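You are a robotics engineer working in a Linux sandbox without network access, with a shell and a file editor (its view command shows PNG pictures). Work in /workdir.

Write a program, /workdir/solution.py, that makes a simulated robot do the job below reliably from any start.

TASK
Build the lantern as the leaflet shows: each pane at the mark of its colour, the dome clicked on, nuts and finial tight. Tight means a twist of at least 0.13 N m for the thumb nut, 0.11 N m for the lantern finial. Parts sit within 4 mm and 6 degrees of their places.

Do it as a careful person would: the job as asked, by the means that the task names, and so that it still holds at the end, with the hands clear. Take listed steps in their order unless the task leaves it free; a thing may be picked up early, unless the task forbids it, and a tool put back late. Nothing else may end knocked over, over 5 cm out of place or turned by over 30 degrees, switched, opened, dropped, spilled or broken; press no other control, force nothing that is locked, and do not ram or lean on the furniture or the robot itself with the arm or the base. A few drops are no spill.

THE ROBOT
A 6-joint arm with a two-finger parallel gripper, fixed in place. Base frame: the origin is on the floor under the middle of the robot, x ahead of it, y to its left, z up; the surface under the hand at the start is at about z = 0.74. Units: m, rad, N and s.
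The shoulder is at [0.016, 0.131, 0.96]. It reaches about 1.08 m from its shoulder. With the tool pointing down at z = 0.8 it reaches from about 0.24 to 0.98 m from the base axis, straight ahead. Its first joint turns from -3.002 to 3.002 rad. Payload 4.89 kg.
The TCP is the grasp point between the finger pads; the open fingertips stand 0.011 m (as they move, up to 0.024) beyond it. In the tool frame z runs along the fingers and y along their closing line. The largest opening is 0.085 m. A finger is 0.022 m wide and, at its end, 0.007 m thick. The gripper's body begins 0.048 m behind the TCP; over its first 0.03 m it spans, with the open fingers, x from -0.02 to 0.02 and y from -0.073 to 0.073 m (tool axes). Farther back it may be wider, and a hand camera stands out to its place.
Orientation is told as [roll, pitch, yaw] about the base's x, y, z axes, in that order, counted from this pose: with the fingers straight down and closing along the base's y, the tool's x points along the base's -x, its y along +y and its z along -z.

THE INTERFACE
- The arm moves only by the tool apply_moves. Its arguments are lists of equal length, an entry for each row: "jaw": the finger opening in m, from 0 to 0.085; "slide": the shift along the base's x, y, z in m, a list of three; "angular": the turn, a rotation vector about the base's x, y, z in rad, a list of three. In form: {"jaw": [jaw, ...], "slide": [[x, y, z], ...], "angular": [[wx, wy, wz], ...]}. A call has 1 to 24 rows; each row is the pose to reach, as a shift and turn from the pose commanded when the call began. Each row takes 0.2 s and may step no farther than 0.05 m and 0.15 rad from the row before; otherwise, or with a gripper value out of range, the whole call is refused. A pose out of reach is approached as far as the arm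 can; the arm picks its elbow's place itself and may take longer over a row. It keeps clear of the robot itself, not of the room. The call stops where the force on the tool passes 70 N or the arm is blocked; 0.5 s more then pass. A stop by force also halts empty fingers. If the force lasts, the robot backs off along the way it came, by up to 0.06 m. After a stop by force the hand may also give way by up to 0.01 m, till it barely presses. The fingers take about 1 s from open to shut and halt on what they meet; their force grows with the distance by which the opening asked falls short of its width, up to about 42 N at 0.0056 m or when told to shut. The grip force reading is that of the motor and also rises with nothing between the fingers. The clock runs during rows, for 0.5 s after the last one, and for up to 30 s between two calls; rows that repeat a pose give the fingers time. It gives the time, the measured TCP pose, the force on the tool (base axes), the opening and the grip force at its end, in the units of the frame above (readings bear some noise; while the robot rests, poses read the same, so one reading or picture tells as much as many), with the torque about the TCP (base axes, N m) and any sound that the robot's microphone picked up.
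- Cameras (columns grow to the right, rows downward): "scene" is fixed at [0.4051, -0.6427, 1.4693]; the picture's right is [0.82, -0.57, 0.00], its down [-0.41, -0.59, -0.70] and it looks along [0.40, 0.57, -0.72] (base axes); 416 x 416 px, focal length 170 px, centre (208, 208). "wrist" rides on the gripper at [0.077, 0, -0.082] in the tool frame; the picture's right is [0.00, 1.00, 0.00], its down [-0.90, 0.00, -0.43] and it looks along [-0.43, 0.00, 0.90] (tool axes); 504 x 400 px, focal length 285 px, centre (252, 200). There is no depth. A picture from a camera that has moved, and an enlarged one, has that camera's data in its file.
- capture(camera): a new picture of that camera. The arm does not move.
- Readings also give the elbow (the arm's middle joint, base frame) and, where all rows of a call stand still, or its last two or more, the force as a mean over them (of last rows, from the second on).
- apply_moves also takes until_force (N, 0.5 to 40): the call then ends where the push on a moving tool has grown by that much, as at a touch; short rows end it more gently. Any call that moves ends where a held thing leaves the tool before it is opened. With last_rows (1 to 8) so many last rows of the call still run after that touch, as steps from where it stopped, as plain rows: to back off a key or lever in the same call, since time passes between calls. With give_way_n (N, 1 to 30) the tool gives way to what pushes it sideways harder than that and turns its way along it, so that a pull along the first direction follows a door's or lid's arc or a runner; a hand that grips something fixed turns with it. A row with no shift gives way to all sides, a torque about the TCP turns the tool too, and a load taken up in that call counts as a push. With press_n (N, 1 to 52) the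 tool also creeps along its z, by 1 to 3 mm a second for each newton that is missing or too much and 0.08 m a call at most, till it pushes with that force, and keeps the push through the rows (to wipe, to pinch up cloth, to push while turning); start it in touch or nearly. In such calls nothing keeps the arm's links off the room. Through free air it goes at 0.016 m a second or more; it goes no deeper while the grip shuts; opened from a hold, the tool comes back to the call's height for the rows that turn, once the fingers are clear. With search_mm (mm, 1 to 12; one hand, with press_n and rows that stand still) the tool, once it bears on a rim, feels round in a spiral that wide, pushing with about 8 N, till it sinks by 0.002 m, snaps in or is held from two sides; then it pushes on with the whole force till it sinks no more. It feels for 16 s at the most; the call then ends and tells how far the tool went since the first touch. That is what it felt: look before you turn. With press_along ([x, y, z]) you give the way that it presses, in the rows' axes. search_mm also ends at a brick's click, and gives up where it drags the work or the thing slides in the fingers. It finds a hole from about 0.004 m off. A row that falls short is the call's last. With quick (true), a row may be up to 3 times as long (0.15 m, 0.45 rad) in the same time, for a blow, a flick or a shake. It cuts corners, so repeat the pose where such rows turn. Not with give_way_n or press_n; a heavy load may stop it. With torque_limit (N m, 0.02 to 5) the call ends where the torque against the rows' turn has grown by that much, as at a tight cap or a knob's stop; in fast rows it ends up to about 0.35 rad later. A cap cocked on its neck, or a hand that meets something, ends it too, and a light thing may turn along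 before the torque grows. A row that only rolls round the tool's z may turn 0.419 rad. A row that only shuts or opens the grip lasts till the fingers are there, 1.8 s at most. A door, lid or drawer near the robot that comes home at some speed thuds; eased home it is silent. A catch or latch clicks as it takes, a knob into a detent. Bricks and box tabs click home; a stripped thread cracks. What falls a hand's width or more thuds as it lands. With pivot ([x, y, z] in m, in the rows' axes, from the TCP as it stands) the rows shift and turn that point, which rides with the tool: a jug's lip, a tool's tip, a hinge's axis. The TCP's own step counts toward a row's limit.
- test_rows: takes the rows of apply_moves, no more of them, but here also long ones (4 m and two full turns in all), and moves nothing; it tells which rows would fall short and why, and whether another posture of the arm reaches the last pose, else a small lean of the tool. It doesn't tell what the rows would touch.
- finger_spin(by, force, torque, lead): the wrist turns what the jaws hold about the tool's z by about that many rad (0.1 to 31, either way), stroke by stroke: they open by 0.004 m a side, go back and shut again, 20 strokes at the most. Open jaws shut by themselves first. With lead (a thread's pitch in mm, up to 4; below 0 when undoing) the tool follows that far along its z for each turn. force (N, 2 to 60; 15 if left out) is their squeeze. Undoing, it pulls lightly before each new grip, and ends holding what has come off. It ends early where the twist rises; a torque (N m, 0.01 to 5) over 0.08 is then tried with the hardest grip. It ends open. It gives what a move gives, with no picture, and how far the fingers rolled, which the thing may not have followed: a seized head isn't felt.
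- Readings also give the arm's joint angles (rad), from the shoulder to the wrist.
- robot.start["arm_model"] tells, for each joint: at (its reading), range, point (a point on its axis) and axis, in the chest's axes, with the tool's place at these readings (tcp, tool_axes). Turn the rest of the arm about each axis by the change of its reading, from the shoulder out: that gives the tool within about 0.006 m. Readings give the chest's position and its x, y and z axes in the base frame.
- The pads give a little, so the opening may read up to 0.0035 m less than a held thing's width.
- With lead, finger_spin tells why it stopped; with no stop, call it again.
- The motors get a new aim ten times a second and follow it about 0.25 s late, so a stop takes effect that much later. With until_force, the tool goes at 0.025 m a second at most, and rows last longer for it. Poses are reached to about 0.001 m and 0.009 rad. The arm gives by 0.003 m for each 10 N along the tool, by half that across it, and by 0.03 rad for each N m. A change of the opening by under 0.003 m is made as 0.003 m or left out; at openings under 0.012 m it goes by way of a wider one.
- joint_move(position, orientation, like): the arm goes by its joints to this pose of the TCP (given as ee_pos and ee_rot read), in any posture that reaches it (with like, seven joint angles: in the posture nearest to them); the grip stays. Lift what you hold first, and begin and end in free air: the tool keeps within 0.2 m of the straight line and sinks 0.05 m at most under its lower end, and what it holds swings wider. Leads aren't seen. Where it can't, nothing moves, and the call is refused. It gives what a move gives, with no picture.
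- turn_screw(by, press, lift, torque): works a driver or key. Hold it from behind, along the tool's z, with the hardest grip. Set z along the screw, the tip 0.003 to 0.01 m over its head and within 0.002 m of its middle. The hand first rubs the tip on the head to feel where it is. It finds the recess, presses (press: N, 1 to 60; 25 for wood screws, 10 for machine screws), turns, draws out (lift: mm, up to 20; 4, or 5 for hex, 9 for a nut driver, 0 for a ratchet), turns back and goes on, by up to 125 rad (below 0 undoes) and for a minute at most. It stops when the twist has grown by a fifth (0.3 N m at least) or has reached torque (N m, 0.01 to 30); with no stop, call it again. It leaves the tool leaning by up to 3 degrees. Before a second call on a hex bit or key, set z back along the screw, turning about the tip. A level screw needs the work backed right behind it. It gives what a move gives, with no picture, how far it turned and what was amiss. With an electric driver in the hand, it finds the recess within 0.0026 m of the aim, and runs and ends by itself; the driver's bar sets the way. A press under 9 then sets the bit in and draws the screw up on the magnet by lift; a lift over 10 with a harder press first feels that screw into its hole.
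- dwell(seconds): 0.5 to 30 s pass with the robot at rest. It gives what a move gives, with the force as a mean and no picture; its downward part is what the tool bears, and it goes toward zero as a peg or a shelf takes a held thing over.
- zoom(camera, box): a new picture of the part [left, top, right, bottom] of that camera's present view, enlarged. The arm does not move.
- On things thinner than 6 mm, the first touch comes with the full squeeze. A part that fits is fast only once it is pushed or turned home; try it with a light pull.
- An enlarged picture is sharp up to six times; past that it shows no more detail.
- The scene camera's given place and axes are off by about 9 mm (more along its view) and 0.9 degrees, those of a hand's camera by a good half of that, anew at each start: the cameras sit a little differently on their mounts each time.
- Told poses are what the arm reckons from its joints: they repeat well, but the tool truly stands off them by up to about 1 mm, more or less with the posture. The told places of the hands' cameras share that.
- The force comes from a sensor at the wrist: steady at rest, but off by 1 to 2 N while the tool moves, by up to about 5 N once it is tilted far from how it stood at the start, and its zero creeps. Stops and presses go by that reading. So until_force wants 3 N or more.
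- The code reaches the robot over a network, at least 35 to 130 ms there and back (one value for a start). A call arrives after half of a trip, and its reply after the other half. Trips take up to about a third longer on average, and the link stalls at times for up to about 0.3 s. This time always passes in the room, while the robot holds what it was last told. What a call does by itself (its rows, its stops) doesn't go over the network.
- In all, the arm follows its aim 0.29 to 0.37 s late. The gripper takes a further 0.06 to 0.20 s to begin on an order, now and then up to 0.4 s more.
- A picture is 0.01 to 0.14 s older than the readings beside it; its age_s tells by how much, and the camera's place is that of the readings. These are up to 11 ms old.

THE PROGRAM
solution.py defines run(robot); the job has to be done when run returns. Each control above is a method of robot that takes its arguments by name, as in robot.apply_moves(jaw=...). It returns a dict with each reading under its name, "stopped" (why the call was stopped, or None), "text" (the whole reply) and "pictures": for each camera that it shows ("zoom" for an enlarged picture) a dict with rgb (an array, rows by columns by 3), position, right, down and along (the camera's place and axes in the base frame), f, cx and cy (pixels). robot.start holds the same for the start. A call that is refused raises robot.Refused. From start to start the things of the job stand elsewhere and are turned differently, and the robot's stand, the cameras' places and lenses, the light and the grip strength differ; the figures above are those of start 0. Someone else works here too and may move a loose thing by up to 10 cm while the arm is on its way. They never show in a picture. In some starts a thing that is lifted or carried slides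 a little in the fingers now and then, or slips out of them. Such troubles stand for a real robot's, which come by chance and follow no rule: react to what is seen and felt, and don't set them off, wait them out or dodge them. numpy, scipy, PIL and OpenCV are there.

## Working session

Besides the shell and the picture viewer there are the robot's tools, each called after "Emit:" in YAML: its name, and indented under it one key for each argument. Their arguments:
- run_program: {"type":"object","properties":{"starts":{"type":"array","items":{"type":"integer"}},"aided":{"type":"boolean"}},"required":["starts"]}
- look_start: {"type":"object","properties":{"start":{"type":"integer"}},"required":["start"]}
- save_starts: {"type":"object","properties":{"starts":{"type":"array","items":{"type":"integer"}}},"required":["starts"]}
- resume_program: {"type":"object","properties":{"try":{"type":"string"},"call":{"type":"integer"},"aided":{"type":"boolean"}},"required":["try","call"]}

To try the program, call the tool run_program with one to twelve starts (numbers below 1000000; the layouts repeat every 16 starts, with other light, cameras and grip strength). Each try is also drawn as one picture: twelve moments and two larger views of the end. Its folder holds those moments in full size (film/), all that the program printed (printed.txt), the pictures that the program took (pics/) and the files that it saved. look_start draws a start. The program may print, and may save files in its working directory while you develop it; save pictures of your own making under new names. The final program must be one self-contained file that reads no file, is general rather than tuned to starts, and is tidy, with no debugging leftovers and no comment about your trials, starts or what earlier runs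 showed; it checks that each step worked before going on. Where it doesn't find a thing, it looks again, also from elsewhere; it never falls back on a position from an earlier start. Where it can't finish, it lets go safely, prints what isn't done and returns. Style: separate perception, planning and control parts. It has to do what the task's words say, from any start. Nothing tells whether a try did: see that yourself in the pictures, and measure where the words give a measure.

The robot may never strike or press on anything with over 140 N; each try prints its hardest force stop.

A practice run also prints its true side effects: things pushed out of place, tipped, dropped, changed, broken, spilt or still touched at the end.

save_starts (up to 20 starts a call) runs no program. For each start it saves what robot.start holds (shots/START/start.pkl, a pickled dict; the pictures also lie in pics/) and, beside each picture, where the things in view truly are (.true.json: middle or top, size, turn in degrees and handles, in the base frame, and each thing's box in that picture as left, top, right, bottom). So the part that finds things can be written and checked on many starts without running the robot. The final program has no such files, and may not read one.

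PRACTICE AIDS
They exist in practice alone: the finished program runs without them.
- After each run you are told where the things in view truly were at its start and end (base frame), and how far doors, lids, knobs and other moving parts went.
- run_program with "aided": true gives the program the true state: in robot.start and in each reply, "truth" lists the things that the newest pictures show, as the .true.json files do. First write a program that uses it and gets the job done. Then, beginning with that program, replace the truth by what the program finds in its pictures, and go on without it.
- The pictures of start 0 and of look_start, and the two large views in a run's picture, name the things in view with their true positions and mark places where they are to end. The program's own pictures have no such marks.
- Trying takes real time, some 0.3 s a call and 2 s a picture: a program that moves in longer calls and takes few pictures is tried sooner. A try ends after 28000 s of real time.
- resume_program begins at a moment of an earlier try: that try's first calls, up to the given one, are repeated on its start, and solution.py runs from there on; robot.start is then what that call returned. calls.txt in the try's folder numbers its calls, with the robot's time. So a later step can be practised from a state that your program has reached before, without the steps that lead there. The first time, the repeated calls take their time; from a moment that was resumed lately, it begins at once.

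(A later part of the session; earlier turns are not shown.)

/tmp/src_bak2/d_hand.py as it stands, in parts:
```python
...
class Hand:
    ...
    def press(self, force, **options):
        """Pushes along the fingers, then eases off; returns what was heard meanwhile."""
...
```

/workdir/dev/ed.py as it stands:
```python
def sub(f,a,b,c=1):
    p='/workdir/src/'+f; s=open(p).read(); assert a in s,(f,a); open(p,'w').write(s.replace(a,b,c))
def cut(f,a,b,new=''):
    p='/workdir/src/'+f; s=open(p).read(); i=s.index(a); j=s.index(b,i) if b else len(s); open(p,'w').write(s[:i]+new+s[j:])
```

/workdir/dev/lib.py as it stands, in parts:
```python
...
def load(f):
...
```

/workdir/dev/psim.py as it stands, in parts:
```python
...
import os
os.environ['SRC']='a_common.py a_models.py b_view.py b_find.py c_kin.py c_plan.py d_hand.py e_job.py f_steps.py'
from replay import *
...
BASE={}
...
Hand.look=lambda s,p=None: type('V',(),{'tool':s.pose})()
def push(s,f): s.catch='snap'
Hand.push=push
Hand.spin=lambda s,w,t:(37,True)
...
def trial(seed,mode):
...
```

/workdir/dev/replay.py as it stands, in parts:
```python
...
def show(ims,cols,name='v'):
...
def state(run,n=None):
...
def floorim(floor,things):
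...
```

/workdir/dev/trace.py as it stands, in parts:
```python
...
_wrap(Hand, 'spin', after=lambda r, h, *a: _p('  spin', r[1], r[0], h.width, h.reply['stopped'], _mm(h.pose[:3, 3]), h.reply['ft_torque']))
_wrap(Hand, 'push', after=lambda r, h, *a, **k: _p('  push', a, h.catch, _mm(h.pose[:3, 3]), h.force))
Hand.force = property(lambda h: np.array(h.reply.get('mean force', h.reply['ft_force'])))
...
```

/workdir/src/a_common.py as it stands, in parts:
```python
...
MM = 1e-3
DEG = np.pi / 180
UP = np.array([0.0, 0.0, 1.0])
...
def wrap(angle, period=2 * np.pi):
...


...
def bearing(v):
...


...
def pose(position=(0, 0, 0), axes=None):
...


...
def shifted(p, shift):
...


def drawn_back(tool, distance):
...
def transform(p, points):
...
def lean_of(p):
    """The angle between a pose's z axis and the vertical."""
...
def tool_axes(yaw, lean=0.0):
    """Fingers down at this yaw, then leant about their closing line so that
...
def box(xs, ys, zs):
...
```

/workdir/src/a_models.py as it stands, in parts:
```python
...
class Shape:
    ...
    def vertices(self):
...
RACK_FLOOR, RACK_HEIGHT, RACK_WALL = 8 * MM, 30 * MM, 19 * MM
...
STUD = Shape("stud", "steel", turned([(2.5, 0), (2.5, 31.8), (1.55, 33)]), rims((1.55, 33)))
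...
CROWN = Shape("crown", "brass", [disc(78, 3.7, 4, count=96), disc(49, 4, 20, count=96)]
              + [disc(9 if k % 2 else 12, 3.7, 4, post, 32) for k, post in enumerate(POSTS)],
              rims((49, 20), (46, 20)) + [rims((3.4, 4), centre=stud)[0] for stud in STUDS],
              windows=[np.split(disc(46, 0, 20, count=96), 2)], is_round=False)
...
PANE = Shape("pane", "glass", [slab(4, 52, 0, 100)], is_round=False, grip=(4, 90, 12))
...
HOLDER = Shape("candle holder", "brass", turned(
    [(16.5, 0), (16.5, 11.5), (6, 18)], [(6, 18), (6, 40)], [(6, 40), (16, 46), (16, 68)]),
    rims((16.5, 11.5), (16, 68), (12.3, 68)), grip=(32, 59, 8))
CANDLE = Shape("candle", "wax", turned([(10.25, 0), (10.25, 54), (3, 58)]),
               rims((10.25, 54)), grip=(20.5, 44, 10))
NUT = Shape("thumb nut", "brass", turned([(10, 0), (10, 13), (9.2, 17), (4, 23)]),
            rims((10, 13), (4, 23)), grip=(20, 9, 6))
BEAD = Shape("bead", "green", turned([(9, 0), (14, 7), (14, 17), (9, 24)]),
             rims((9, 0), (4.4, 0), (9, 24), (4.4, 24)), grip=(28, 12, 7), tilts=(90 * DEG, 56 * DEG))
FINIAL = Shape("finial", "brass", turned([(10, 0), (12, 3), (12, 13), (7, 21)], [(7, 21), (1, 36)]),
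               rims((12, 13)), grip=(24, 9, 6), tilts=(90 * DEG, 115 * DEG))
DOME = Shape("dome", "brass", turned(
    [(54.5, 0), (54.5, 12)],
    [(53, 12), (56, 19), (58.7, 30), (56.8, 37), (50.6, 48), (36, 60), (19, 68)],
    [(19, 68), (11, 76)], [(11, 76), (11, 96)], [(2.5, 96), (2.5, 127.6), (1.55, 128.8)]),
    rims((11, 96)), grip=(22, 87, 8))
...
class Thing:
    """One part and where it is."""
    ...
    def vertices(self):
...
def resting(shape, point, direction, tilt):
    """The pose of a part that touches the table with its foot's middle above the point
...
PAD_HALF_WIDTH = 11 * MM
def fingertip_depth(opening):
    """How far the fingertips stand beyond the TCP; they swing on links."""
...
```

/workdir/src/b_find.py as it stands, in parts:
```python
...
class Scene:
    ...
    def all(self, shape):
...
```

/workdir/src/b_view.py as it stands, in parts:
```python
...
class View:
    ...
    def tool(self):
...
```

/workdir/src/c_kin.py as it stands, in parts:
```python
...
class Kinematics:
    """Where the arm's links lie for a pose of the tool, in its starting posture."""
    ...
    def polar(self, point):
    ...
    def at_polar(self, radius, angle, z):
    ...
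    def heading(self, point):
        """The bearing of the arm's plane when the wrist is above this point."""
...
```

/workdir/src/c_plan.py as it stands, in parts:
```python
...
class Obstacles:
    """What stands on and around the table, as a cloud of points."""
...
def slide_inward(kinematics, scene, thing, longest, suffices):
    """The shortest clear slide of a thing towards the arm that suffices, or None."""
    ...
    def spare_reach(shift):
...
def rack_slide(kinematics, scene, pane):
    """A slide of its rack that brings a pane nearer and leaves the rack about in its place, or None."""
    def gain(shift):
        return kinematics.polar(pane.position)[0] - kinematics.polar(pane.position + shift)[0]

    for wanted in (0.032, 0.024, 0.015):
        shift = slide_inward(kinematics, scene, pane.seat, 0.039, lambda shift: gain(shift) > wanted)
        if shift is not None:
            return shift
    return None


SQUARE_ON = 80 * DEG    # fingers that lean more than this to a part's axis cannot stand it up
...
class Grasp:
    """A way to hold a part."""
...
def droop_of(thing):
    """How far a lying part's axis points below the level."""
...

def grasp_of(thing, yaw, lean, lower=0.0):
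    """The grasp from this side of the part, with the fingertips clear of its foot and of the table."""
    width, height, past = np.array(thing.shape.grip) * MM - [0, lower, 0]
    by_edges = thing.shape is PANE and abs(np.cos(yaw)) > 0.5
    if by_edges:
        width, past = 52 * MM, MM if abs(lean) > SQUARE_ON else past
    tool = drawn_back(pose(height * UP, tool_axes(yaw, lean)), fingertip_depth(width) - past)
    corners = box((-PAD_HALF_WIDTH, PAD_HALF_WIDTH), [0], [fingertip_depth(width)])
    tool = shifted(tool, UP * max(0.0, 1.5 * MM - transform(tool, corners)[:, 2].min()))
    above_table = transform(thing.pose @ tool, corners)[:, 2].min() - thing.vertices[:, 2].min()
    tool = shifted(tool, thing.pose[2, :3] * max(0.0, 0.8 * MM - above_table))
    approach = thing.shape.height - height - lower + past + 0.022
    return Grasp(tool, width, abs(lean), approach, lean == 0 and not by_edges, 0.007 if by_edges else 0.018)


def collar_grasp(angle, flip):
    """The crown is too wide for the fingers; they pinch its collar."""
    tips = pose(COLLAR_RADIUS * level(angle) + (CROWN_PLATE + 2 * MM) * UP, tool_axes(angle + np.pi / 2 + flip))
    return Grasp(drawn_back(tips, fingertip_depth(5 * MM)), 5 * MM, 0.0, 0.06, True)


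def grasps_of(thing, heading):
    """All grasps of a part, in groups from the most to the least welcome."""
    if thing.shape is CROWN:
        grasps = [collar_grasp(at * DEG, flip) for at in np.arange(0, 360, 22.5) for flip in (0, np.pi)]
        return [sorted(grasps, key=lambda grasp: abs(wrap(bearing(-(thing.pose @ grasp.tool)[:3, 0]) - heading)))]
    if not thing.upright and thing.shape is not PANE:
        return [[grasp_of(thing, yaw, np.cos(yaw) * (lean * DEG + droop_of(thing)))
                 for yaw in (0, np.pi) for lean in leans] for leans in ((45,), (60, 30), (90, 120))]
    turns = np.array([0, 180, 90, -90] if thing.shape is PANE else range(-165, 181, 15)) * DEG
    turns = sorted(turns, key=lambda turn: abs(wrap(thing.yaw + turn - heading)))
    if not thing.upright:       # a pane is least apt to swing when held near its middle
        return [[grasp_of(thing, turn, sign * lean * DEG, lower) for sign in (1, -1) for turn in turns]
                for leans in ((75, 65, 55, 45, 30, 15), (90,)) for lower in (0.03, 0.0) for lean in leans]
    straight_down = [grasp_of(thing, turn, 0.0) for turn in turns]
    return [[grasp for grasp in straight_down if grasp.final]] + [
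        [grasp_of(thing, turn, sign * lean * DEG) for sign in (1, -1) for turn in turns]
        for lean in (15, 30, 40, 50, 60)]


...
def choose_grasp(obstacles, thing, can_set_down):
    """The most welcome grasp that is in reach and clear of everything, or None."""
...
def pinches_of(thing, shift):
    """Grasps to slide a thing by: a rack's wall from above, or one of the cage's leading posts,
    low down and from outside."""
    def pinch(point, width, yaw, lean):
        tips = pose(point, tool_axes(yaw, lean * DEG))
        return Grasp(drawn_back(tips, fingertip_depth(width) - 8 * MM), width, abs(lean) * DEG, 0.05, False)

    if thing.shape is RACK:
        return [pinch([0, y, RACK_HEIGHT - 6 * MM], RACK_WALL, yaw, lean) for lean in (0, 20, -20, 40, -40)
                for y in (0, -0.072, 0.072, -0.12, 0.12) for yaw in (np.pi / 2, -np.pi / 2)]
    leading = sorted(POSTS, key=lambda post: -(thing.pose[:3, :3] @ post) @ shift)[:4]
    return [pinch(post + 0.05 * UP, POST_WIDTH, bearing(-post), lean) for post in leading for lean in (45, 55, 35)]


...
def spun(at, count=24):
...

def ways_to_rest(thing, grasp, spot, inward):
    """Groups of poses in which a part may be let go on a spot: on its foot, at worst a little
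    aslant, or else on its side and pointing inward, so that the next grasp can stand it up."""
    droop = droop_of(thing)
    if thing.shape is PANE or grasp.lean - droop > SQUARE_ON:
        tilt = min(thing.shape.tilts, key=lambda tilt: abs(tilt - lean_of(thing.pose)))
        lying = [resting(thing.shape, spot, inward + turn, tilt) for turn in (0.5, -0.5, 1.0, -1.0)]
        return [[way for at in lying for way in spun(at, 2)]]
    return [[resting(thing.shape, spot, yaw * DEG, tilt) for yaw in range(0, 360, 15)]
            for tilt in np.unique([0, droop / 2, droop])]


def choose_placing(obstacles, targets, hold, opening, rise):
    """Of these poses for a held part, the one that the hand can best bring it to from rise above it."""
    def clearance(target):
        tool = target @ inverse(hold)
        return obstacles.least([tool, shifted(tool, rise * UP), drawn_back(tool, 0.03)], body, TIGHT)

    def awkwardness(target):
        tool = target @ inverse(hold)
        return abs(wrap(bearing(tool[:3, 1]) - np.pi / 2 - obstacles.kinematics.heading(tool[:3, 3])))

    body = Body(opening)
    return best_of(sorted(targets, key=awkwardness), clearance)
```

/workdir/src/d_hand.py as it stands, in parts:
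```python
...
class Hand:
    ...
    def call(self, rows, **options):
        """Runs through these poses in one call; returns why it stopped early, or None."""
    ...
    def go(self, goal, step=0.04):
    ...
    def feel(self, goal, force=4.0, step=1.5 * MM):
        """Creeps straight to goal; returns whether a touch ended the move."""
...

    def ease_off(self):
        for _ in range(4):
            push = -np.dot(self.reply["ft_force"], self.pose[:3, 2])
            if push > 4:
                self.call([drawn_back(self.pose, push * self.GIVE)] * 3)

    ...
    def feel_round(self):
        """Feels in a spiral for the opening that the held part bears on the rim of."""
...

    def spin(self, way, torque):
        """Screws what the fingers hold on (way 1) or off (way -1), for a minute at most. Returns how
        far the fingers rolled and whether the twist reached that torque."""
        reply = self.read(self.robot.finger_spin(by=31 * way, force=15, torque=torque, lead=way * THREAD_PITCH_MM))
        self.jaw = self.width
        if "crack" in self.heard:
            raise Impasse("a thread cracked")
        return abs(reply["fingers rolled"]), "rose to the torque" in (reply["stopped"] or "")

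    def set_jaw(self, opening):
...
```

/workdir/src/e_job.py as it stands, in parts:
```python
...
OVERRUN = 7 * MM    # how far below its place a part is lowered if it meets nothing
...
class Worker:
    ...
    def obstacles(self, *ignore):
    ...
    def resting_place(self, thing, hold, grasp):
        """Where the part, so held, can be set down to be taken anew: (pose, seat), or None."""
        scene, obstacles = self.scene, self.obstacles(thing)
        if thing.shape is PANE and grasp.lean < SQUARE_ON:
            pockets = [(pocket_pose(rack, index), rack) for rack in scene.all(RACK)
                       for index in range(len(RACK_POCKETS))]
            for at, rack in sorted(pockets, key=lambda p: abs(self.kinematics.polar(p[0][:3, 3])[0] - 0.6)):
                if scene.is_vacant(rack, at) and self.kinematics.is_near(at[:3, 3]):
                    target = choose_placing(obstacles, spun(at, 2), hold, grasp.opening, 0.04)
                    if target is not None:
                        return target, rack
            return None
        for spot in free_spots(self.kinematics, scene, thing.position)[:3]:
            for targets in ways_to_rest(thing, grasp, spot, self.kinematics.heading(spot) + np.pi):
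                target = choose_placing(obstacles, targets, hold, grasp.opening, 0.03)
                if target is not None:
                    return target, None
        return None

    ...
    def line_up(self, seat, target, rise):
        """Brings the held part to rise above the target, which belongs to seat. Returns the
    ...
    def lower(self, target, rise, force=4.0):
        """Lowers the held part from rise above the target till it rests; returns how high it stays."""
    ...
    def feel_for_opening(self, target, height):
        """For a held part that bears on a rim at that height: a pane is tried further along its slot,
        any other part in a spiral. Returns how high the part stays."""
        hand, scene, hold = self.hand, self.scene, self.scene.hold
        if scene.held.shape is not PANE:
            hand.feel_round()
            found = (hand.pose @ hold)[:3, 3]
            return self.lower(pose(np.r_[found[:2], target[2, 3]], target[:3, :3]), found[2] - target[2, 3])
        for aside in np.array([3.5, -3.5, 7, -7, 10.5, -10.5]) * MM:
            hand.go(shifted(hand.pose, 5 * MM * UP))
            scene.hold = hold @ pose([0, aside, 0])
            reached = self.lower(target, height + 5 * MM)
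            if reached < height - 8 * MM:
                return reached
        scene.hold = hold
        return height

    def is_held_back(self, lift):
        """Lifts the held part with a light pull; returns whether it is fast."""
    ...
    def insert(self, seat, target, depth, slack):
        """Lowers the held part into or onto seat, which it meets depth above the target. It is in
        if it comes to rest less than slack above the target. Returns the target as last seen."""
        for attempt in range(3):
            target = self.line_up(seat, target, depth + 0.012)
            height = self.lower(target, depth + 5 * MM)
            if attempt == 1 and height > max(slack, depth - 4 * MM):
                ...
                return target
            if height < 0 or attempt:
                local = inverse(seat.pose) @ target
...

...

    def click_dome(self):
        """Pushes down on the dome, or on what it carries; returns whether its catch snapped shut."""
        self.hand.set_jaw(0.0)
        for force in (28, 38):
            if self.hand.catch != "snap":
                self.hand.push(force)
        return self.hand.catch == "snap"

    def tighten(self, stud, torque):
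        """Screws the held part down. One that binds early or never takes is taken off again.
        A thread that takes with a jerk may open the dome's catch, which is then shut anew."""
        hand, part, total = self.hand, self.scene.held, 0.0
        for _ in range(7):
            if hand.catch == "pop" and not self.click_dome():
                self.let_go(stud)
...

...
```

```bash
cd /workdir/dev && python3 - <<'EOF'
from ed import *
cut('d_hand.py','    def ease_off(self):','    def spin(','''    def press(self, force, **options):
        """Pushes along the fingers, then eases off."""
        self.call([self.pose] * 10, press_n=force, **options)
        for _ in range(4):
            push = -np.dot(self.reply["ft_force"], self.pose[:3, 2])
            if push > 4:
                self.call([drawn_back(self.pose, push * self.GIVE)] * 3)

''')
sub('e_job.py','hand.feel_round()','hand.press(8, search_mm=4)')
cut('e_job.py','    def click_dome(self):','    def tighten(','''    def click_dome(self):
        """Presses on the dome, or on what it carries; returns whether its catch snapped shut."""
        hand = self.hand
        hand.set_jaw(0.0)
        for force in (30, 35, 40):
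            if hand.catch != "snap":
                hand.press(force)
            if hand.catch == "snap":
                return True
            hand.go(shifted(hand.pose, 5 * MM * UP), 2 * MM)
            hand.feel(shifted(hand.pose, -0.01 * UP))
        return False

''')
cut('e_job.py','''        for attempt in range(3):
            target = self.line_up(seat, target, depth + 0.012)''','''            if height < 0 or attempt:''','''        catch = self.hand.catch
        for attempt in range(3):
            target = self.line_up(seat, target, depth + 0.012)
            height = self.lower(target, depth + 5 * MM)
            if attempt == 1 and height > max(slack, depth - 4 * MM):
                height = self.feel_for_opening(target, height)
            if MM - OVERRUN < height < slack or self.hand.catch != catch:
                return target
            is_fast = self.is_held_back(depth + 0.012 - height) or self.hand.catch != catch
            if is_fast and seat.shape is STUD:      # the thread has taken it
                return target
''')
sub('e_job.py','''if it comes to rest less than slack above the target. Returns the target as last seen."""''','''if it comes to rest less than slack above the target, or works the dome's catch. Returns
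        the target as last seen."""''')
EOF
sed -i "s/_wrap(Hand, 'push', after=lambda r, h, \*a, \*\*k: _p('  push'/_wrap(Hand, 'press', after=lambda r, h, *a, **k: _p('  press'/" trace.py
sed -i "s/def push(s,f): s.catch='snap'/def push(s,f): s.catch='snap'/; s/Hand.push=push/Hand.press=push/" psim.py
cat > t23.py <<'EOF'
from psim import *
import psim
_cg=choose_grasp
import replay
def cg(o,t,c):
    r=_cg(o,t,c)
    if t.shape.name==NAME: print('  ',t,t.position,t.pose[:3,2],'polar',np.round(o.kinematics.polar(t.position),2),r and r.lean/DEG)
    return r
replay.choose_grasp=cg;NAME=sys.argv[2]
W=trial(int(sys.argv[1]),2)
im=floorim(W.scene.floor,W.scene.things);show([im],1)
EOF
export OMP_NUM_THREADS=1; python3 t23.py 46 finial | cut -c1-200| tail -12;  python3 t23.py 152 finial | tail -4;  python3 t23.py 22 "candle holder" | tail -3; python3 t23.py 196 pane | tail -4; python3 t23.py 111 pane | tail -4; python3 t23.py 46 finial >/dev/null
```

```text
   finial [ 0.7844 -0.1941  0.7522] [-0.848 -0.53   0.   ] polar [ 0.75 -0.26] 90.0
   finial [ 0.7844 -0.1941  0.7522] [-0.848 -0.53   0.   ] polar [ 0.75 -0.26] 90.0
   finial [ 0.7844 -0.1941  0.7522] [-0.848 -0.53   0.   ] polar [ 0.75 -0.26] 90.0
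   finial [ 0.7844 -0.1941  0.7522] [-0.848 -0.53   0.   ] polar [ 0.75 -0.26] 90.0
   finial [ 0.7844 -0.1941  0.7522] [-0.848 -0.53   0.   ] polar [ 0.75 -0.26] 90.0
   finial [ 0.7844 -0.1941  0.7522] [-0.848 -0.53   0.   ] polar [ 0.75 -0.26] 90.0
   finial [ 0.7844 -0.1941  0.7522] [-0.848 -0.53   0.   ] polar [ 0.75 -0.26] 90.0
   finial [ 0.7844 -0.1941  0.7522] [-0.848 -0.53   0.   ] polar [ 0.75 -0.26] 90.0
   finial [ 0.7844 -0.1941  0.7522] [-0.848 -0.53   0.   ] polar [ 0.75 -0.26] 90.0
   finial [ 0.7844 -0.1941  0.7522] [-0.848 -0.53   0.   ] polar [ 0.75 -0.26] 90.0
   finial [ 0.7844 -0.1941  0.7522] [-0.848 -0.53   0.   ] polar [ 0.75 -0.26] 90.0
46 L 6 FAIL finial: Trouble('the finial cannot be taken from above') | moved thumb nut | 26 384 6s pane15 pane30 finial90 TROUBLE(the finial cannot be taken from above)
   finial [0.921  0.3255 0.7496] [-0.3512  0.9363  0.    ] polar [0.92 0.36] None
   finial [0.921  0.3255 0.7496] [-0.3512  0.9363  0.    ] polar [0.92 0.36] None
   finial [0.9204 0.3247 0.7496] [-0.3512  0.9363  0.    ] polar [0.92 0.36] None
152 L 14 FAIL finial: Trouble('no grasp reaches the finial') | moved thumb nut | 26 195 4s TROUBLE(no grasp reaches the finial)
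   candle holder [0.9127 0.649  0.7397] [0. 0. 1.] polar [1.07 0.65] None
   candle holder [0.9127 0.6488 0.7397] [0. 0. 1.] polar [1.07 0.65] None
22 L 10 FAIL candle holder: Trouble('no grasp reaches the candle holder') | moved candle holder | 25 9 2s TROUBLE(no grasp reaches the candle holder)
   blue pane [0.8135 0.7511 0.7477] [0. 0. 1.] polar [1.06 0.78] None
   blue pane [0.813  0.751  0.7477] [0. 0. 1.] polar [1.06 0.78] None
   blue pane [0.8138 0.7505 0.7477] [0. 0. 1.] polar [1.06 0.78] None
196 L 0 FAIL pane 8: Trouble('no grasp reaches the rack') | moved candle | 25 134 3s pane15 pane30 pane40 TROUBLE(no grasp reaches the rack)
   blue pane [0.7156 0.8221 0.7478] [0. 0. 1.] polar [1.05 0.9 ] None
   blue pane [0.7156 0.8221 0.7478] [0. 0. 1.] polar [1.05 0.9 ] None
   blue pane [0.7156 0.8224 0.7478] [0. 0. 1.] polar [1.05 0.9 ] None
111 L 15 FAIL pane 8: Trouble('no grasp reaches the blue pane') | moved thumb nut | 25 183 3s cage45 candle30 pane15 pane30 pane50 rack20 TROUBLE(no grasp reaches the blue pane)
```

View /workdir/dev/v.png

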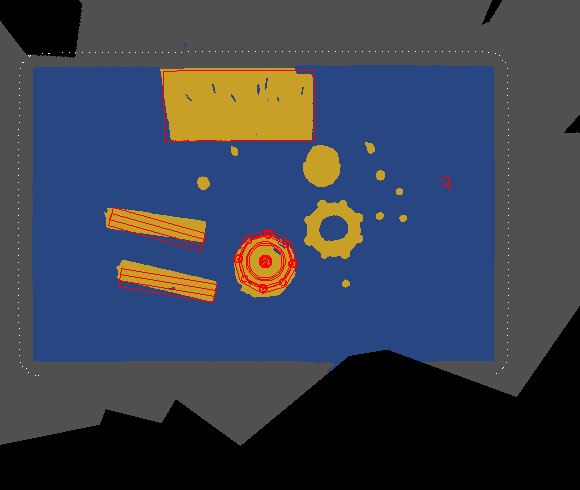

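```bash
cd /workdir/dev && python3 - <<'EOF'
from ed import *
cut('c_plan.py','def ways_to_rest(','def choose_placing(','''def can_stand_up(thing, grasp):
    return grasp.lean - droop_of(thing) < SQUARE_ON


def ways_to_rest(obstacles, thing, grasp, spot):
    """Groups of poses in which a part may be let go on a spot: on its foot, at worst a little
    aslant, or else on its side and turned so that the next grasp can stand it up."""
    if can_stand_up(thing, grasp):
        return [[resting(thing.shape, spot, yaw * DEG, tilt) for yaw in range(0, 360, 15)]
                for tilt in np.unique(droop_of(thing) * np.array([0, 0.5, 1]))]
    tilt = min(thing.shape.tilts, key=lambda tilt: abs(tilt - lean_of(thing.pose)))
    inward = obstacles.kinematics.heading(spot) + np.pi
    lying = [Thing(thing.shape, resting(thing.shape, spot, inward + turn, tilt)) for turn in (0.5, -0.5, 1.0, -1.0)]
    return [[way for laid in lying if choose_grasp(obstacles, laid, partial(can_stand_up, laid))
             for way in spun(laid.pose, 2)]]


''')
sub('e_job.py','if thing.shape is PANE and grasp.lean < SQUARE_ON:','if thing.shape is PANE and can_stand_up(thing, grasp):')
sub('e_job.py','ways_to_rest(thing, grasp, spot, self.kinematics.heading(spot) + np.pi)','ways_to_rest(obstacles, thing, grasp, spot)')
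EOF
export OMP_NUM_THREADS=1; python3 t23.py 46 finial | cut -c1-200| tail -3; python3 - <<'EOF'
import json,glob,numpy as np
from psim import *
for lay in sorted(BASE):
    run,n=BASE[lay];cam,sc=state(run,n);K=Kinematics(pickle.load(open(f'/workdir/runs/{run}/log.pkl','rb'))[3])
    r=lambda t:K.polar(t.middle)[0]
    from scipy.spatial import cKDTree as T
    lf=T(sc.floor.leaflet)
    f=sc.all(FINIAL)[0]
    print(lay,'cage %.2f'%r(sc.cage),' '.join(f'{s.name[-6:]} {max(map(r,sc.all(s))):.2f}/{min(lf.query(t.middle)[0] for t in sc.all(s)):.2f}' for s in (PANE,HOLDER,CANDLE,CROWN,NUT,DOME,BEAD,FINIAL) if sc.all(s)),'fin dir',round(wrap(bearing(f.pose[:3,2])-K.polar(f.middle)[1])/DEG),round(lean_of(f.pose)/DEG))
EOF
```

```text
   finial [ 0.7844 -0.1941  0.7522] [-0.129   0.9916  0.    ] polar [ 0.75 -0.26] 45.0
   finial [ 0.7844 -0.1941  0.7402] [0. 0. 1.] polar [ 0.75 -0.26] 0.0
46 L 6 ok | moved thumb nut | 26 229 4s pane15 pane30 finial90 finial45
0 cage 0.75 pane 1.04/0.12 holder 0.90/0.07 candle 0.91/0.08 crown 0.45/0.48 mb nut 0.67/0.23 dome 0.68/0.21 bead 0.58/0.34 finial 0.78/0.16 fin dir 1 0
1 cage 0.66 pane 1.03/0.22 holder 0.91/0.11 candle 0.82/0.12 crown 0.57/0.28 mb nut 0.77/0.14 dome 0.76/0.10 bead 0.61/0.33 finial 0.64/0.22 fin dir 159 90
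3 cage 0.64 pane 1.02/0.16 holder 0.51/0.39 candle 0.83/0.32 crown 0.53/0.25 mb nut 0.67/0.31 dome 0.86/0.15 bead 0.66/0.29 finial 0.53/0.39 fin dir 0 90
5 cage 0.55 pane 0.93/0.17 holder 0.72/0.18 candle 0.61/0.27 crown 0.45/0.44 mb nut 0.64/0.30 dome 0.77/0.13 bead 0.79/0.29 finial 0.78/0.17 fin dir -75 90
6 cage 0.57 pane 0.98/0.26 holder 0.88/0.13 candle 0.91/0.04 crown 0.59/0.27 mb nut 0.69/0.30 dome 0.77/0.11 bead 0.73/0.23 finial 0.82/0.17 fin dir 38 90
7 cage 0.55 pane 0.82/0.23 holder 0.74/0.17 candle 0.84/0.26 crown 0.64/0.28 mb nut 0.73/0.28 dome 0.80/0.12 bead 0.79/0.10 finial 0.79/0.30 fin dir -78 90
8 cage 0.75 pane 0.99/0.25 holder 0.87/0.12 candle 0.59/0.39 crown 0.66/0.30 mb nut 0.74/0.42 dome 0.90/0.16 bead 0.90/0.06 finial 0.87/0.26 fin dir 47 90
9 cage 0.73 pane 0.94/0.21 holder 0.94/0.07 candle 0.90/0.12 crown 0.51/0.32 mb nut 0.78/0.32 dome 0.82/0.14 bead 0.43/0.44 finial 0.69/0.30 fin dir 135 90
10 cage 0.67 pane 0.95/0.13 holder 1.00/0.06 candle 0.78/0.13 crown 0.58/0.19 mb nut 0.65/0.22 dome 0.77/0.10 bead 0.89/0.12 finial 0.52/0.40 fin dir 118 90
11 cage 0.69 pane 1.05/0.08 holder 0.72/0.30 candle 0.58/0.41 crown 0.48/0.37 mb nut 0.66/0.39 dome 0.68/0.19 bead 0.74/0.28 finial 0.84/0.27 fin dir 6 90
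12 cage 0.63 pane 0.89/0.29 holder 0.95/0.07 candle 0.44/0.46 crown 0.63/0.25 mb nut 0.78/0.16 dome 0.81/0.10 bead 0.72/0.36 finial 0.80/0.19 fin dir 66 90
13 cage 0.69 pane 0.92/0.31 holder 0.89/0.21 candle 0.55/0.40 crown 0.37/0.51 mb nut 0.54/0.34 dome 0.76/0.12 bead 0.76/0.19 finial 0.71/0.18 fin dir -149 90
14 cage 0.56 pane 0.88/0.15 holder 0.76/0.13 candle 0.78/0.11 crown 0.51/0.39 mb nut 0.74/0.26 dome 0.82/0.15 bead 0.84/0.42 finial 0.92/0.26 fin dir 20 90
15 cage 0.83 pane 1.07/0.25 holder 0.99/0.15 candle 0.77/0.17 crown 0.54/0.45 mb nut 0.70/0.24 dome 0.85/0.12 bead 0.75/0.26 finial 0.75/0.33 fin dir 23 90
```

```bash
cd /workdir/dev && export OMP_NUM_THREADS=1; cat > t24.py <<'EOF'
from psim import *
K=Kinematics(pickle.load(open(f'/workdir/runs/036_start65/log.pkl','rb'))[3])
print(K.__dict__)
for z in (0.76,0.80,0.85,0.88):
    out=[]
    for lean in (0,15,30,40,50,60,70,80):
        best=0
        for r in np.arange(0.85,1.15,0.002):
            p=K.at_polar(r,0.5,z)
            if any(K.spare_reach(pose(p,tool_axes(0.5+d,lean*DEG)))>0 for d in np.arange(-.4,.4,.05)): best=r
        out.append(f'{lean}:{best:.3f}')
    print(z,*out)
for seed in (196,210,111):
    W=trial(seed,2);sc=W.scene;K=W.kinematics
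    p=[t for t in sc.all(PANE) if t.root is not sc.cage][0];rack=p.seat
    print([np.round(K.polar(transform(rack.pose,[0,y,0])),3) for y in (-.12,0,.12)],rack.yaw/DEG,K.polar(p.position),rack_slide(K,sc,p))
    ev=Obstacles(K,sc)
    print([(round(g.tool[1,3],2),round(g.lean/DEG),round(K.spare_reach(rack.pose@g.tool),3),round(K.spare_reach(drawn_back(rack.pose@g.tool,g.approach)),3)) for g in pinches_of(rack,None) if K.spare_reach(rack.pose@g.tool)>-0.01])
    show([floorim(sc.floor,sc.things)],1,f'v{seed}')
EOF
python3 t24.py; python3 -c "
import cv2,numpy as np
cv2.imwrite('v.png',np.hstack([cv2.imread(f'v{s}.png') for s in (196,210,111)]))"; rm v196.png v210.png v111.png
```

```text
{'shoulder': array([0.0601, 0.0002, 0.9601]), 'upper_arm': np.float64(0.4250387918194502), 'forearm': np.float64(0.39200996082802114), 'side': np.float64(0.13394853000000007), 'wrist': np.float64(0.099962417119037), 'tool': np.float64(0.24210877999999997), 'roll_limit': 2.93433}
0.76 0:0.920 15:0.982 30:1.028 40:1.052 50:1.064 60:1.066 70:1.058 80:1.038
0.8 0:0.918 15:0.980 30:1.030 40:1.054 50:1.068 60:1.074 70:1.066 80:1.050
0.85 0:0.912 15:0.976 30:1.028 40:1.054 50:1.072 60:1.080 70:1.076 80:1.062
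0.88 0:0.906 15:0.972 30:1.026 40:1.054 50:1.072 60:1.082 70:1.080 80:1.068
196 L 0 FAIL pane 8: Trouble('no grasp reaches the rack') | moved candle | 25 134 3s pane15 pane30 pane40 TROUBLE(no grasp reaches the rack)
[array([0.945, 0.589]), array([1.003, 0.697]), array([1.072, 0.792])] 7.996287178642188 (np.float64(1.064360275004731), np.float64(0.783116112517807)) [-0.0261 -0.0218  0.    ]
[(np.float64(-0.08), 20, np.float64(-0.007), np.float64(-0.004)), (np.float64(-0.13), 20, np.float64(0.011), np.float64(0.014)), (np.float64(-0.08), 20, np.float64(-0.007), np.float64(-0.004)), (np.float64(-0.13), 20, np.float64(0.011), np.float64(0.014)), (np.float64(-0.01), 40, np.float64(-0.006), np.float64(0.007)), (np.float64(-0.08), 40, np.float64(0.021), np.float64(0.031)), (np.float64(-0.13), 40, np.float64(0.037), np.float64(0.045)), (np.float64(-0.01), 40, np.float64(-0.006), np.float64(0.007)), (np.float64(-0.08), 40, np.float64(0.021), np.float64(0.031)), (np.float64(-0.13), 40, np.float64(0.037), np.float64(0.045))]
210 L 0 FAIL pane 8: Trouble('no grasp reaches the rack') | moved thumb nut | 25 147 4s candle15 pane30 pane40 TROUBLE(no grasp reaches the rack)
[array([0.982, 0.589]), array([1.021, 0.703]), array([1.071, 0.807])] 18.266345259100532 (np.float64(1.0657159868782584), np.float64(0.7967947878764643)) [-0.0259 -0.022   0.    ]
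[]
111 L 15 FAIL pane 8: Trouble('no grasp reaches the blue pane') | moved thumb nut | 25 183 3s cage45 candle30 pane15 pane30 pane50 rack20 TROUBLE(no grasp reaches the blue pane)
[array([1.061, 0.905]), array([0.97 , 0.828]), array([0.885, 0.737])] -179.99511708070997 (np.float64(1.051804321344508), np.float64(0.897922583647333)) [-0.023  -0.0251  0.    ]
[(np.float64(0.07), 0, np.float64(0.002), np.float64(-0.003)), (np.float64(0.07), 0, np.float64(0.002), np.float64(-0.003)), (np.float64(0.12), 0, np.float64(0.036), np.float64(0.03)), (np.float64(0.12), 0, np.float64(0.036), np.float64(0.03)), (np.float64(0.01), 20, np.float64(0.014), np.float64(0.023)), (np.float64(0.08), 20, np.float64(0.063), np.float64(0.071)), (np.float64(0.13), 20, np.float64(0.093), np.float64(0.1)), (np.float64(0.01), 20, np.float64(0.014), np.float64(0.023)), (np.float64(0.08), 20, np.float64(0.063), np.float64(0.071)), (np.float64(0.13), 20, np.float64(0.093), np.float64(0.1)), (np.float64(0.01), 40, np.float64(0.059), np.float64(0.082)), (np.float64(-0.06), 40, np.float64(0.009), np.float64(0.033)), (np.float64(0.08), 40, np.float64(0.106), np.float64(0.127)), (np.float64(0.13), 40, np.float64(0.135), np.float64(0.154)), (np.float64(0.01), 40, np.float64(0.059), np.float64(0.082)), (np.float64(-0.06), 40, np.float64(0.009), np.float64(0.033)), (np.float64(0.08), 40, np.float64(0.106), np.float64(0.127)), (np.float64(0.13), 40, np.float64(0.135), np.float64(0.154))]
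```

View /workdir/dev/v.png

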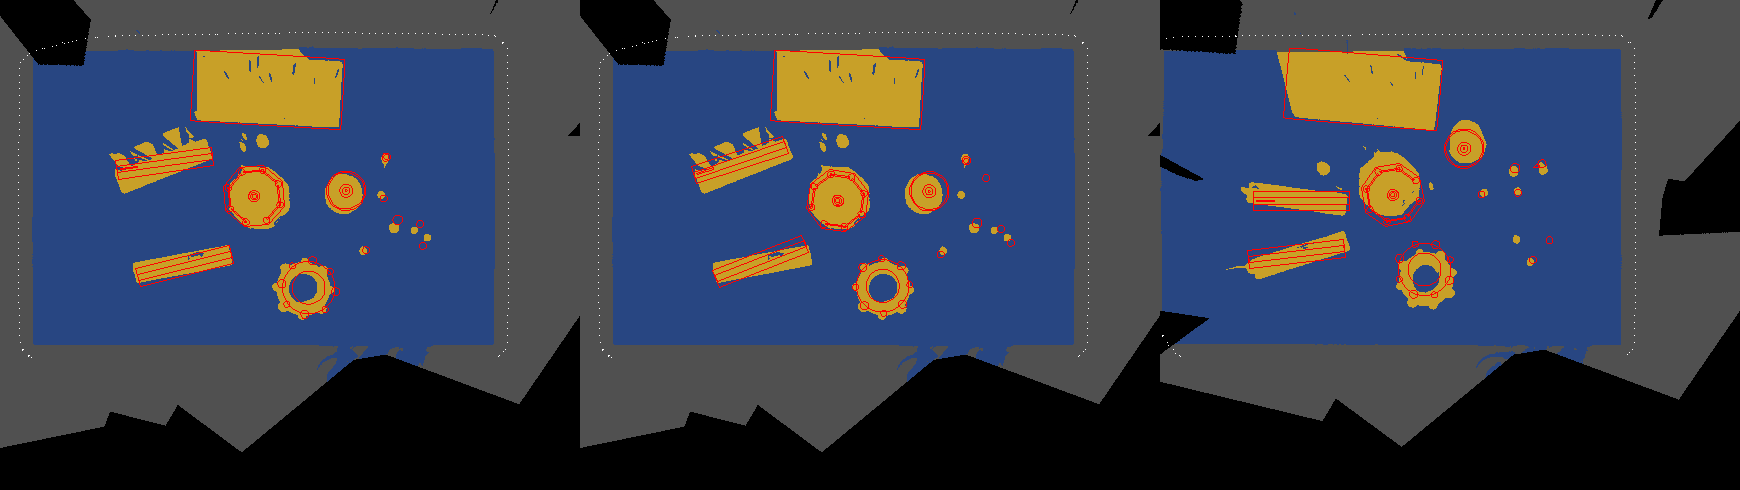

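```bash
cd /workdir/dev && python3 - <<'EOF'
from ed import *
sub('c_plan.py','''    for wanted in (0.032, 0.024, 0.015):
        shift = slide_inward(kinematics, scene, pane.seat, 0.039,''','''    for wanted in (0.039, 0.032, 0.024, 0.015):
        shift = slide_inward(kinematics, scene, pane.seat, 0.043,''')
sub('c_plan.py','''        return [pinch([0, y, RACK_HEIGHT - 6 * MM], RACK_WALL, yaw, lean) for lean in (0, 20, -20, 40, -40)
                for y in (0, -0.072, 0.072, -0.12, 0.12) for yaw in (np.pi / 2, -np.pi / 2)]''','''        return [pinch([0, side * y, RACK_HEIGHT - 6 * MM], RACK_WALL, yaw, sign * lean) for lean in range(0, 60, 10)
                for y in (0, 0.05, 0.1, 0.132) for side, sign, yaw in product((1, -1), (1, -1), (90 * DEG, -90 * DEG))]''')
cut('c_plan.py','def grasp_of(','def collar_grasp(','''def grasp_of(thing, yaw, lean, lower=0.0):
    """The grasp from this side of the part, with the fingertips clear of its foot and of the table."""
    width, height, past = np.array(thing.shape.grip) * MM - [0, lower, 0]
    by_edges = thing.shape is PANE and abs(np.cos(yaw)) > 0.5
    if by_edges:
        width, past = 52 * MM, MM if abs(lean) > SQUARE_ON else past
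    play = 0.007 if by_edges else 0.018
    tool = drawn_back(pose(height * UP, tool_axes(yaw, lean)), fingertip_depth(width) - past)
    outside = (width + play) / 2 + 7 * MM
    corners = box((-PAD_HALF_WIDTH, PAD_HALF_WIDTH), (-outside, outside), [fingertip_depth(width)])
    tool = shifted(tool, UP * max(0.0, 1.5 * MM - transform(tool, corners)[:, 2].min()))
    above_table = transform(thing.pose @ tool, corners)[:, 2].min() - thing.vertices[:, 2].min()
    tool = shifted(tool, thing.pose[2, :3] * max(0.0, 0.8 * MM - above_table))
    approach = thing.shape.height - height - lower + past + 0.022
    return Grasp(tool, width, abs(lean), approach, lean == 0 and not by_edges, play)


''')
sub('c_plan.py','''        return [[grasp_of(thing, yaw, np.cos(yaw) * (lean * DEG + droop_of(thing)))
                 for yaw in (0, np.pi) for lean in leans] for leans in ((45,), (60, 30), (90, 120))]''','''        return [[grasp_of(thing, yaw + aside * DEG, np.cos(yaw) * (lean * DEG + droop_of(thing)))
                 for yaw in (0, np.pi) for lean in leans for aside in asides]
                for asides in ((0,), (13, -13)) for leans in ((45,), (60, 30), (90, 105, 120, 135))]''')
EOF
cat > pj.sh <<'EOF'
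#!/bin/bash
# pj.sh a b mode : two parallel planning sims
export OMP_NUM_THREADS=1 OPENBLAS_NUM_THREADS=1; m=$(( ($1+$2)/2 ))
python3 psim.py $1 $m $3 > psim_a.txt 2>&1 & python3 psim.py $m $2 $3 > psim_b.txt 2>&1; wait
cat psim_a.txt psim_b.txt | grep -c " ok "; cat psim_a.txt psim_b.txt | grep -E "FAIL|TROUBLE|reach|Error" | cut -c1-210
EOF
chmod +x pj.sh; pkill -f psim.py; tail -n +215 psim_a.txt | grep -E "FAIL|TROUBLE" | grep -v "L 6" | cut -c1-200; export OMP_NUM_THREADS=1; for s in 152 180 208 196 210 111; do python3 psim.py $s $((s+1)) 2 | tail -1; done;  ./pj.sh 300 460 2
```

```text
226 L 3 ok | moved thumb nut | 26 249 5s pane15 pane30 pane50 out of reach TROUBLE(there is no clear way) thumb 15 finial45
232 L 10 FAIL candle holder: Trouble('no grasp reaches the candle holder') | moved candle holder | 25 9 2s TROUBLE(no grasp reaches the candle holder)
238 L 0 FAIL pane 8: Trouble('no grasp reaches the blue pane') | moved finial | 25 143 3s pane15 pane30 pane50 rack40 TROUBLE(no grasp reaches the blue pane)
152 L 14 ok | moved thumb nut | 26 206 3s finial45
180 L 14 ok | moved candle | 26 203 3s finial45
208 L 14 ok | moved finial | 26 218 3s pane15 finial60
196 L 0 ok | moved candle | 26 243 4s pane15 pane30 pane40 rack30
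210 L 0 FAIL pane 8: Trouble('no grasp reaches the rack') | moved thumb nut | 25 147 4s candle15 pane30 pane40 TROUBLE(no grasp reaches the rack)
111 L 15 ok | moved thumb nut | 26 293 4s cage45 candle30 pane15 pane30 pane50 rack0 finial45
153
309 L 1 ok | moved finial | 26 248 4s candle15 pane15 pane30 pane50 out of reach finial60
326 L 6 FAIL finial: Trouble('the finial cannot be taken from above') | moved dome | 26 376 6s pane15 finial90 TROUBLE(the finial cannot be taken from above)
338 L 3 ok | moved candle holder | 26 249 4s pane15 pane40 TROUBLE(there is no clear way) finial45
372 L 10 FAIL finial: Trouble('the finial cannot be taken from above') | moved candle holder | 26 400 12s candle40 pane15 finial90 TROUBLE(the finial cannot be taken from above)
410 L 6 FAIL finial: Trouble('the finial cannot be taken from above') | moved thumb nut | 26 374 6s pane15 finial90 TROUBLE(the finial cannot be taken from above)
428 L 10 FAIL finial: Trouble('the finial cannot be taken from above') | moved candle holder | 26 406 11s candle15 pane15 thumb 15 finial90 TROUBLE(the finial cannot be taken from above)
431 L 13 FAIL finial: Trouble('there is no clear way') | moved thumb nut | 26 184 6s TROUBLE(there is no clear way)
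433 L 15 ok | moved thumb nut | 26 285 5s cage45 candle15 pane15 pane30 pane40 out of reach rack0 pane40 out of reach finial45
436 L 3 ok | moved dome | 26 266 5s pane15 pane30 pane40 out of reach TROUBLE(there is no clear way) thumb 15 dome15 finial45
442 L 10 FAIL finial: Trouble('the finial cannot be taken from above') | moved thumb nut | 26 399 11s candle30 pane15 finial90 TROUBLE(the finial cannot be taken from above)
455 L 9 FAIL finial: Trouble('the finial cannot be taken from above') | moved finial | 26 389 8s candle15 pane15 finial90 TROUBLE(the finial cannot be taken from above)
```

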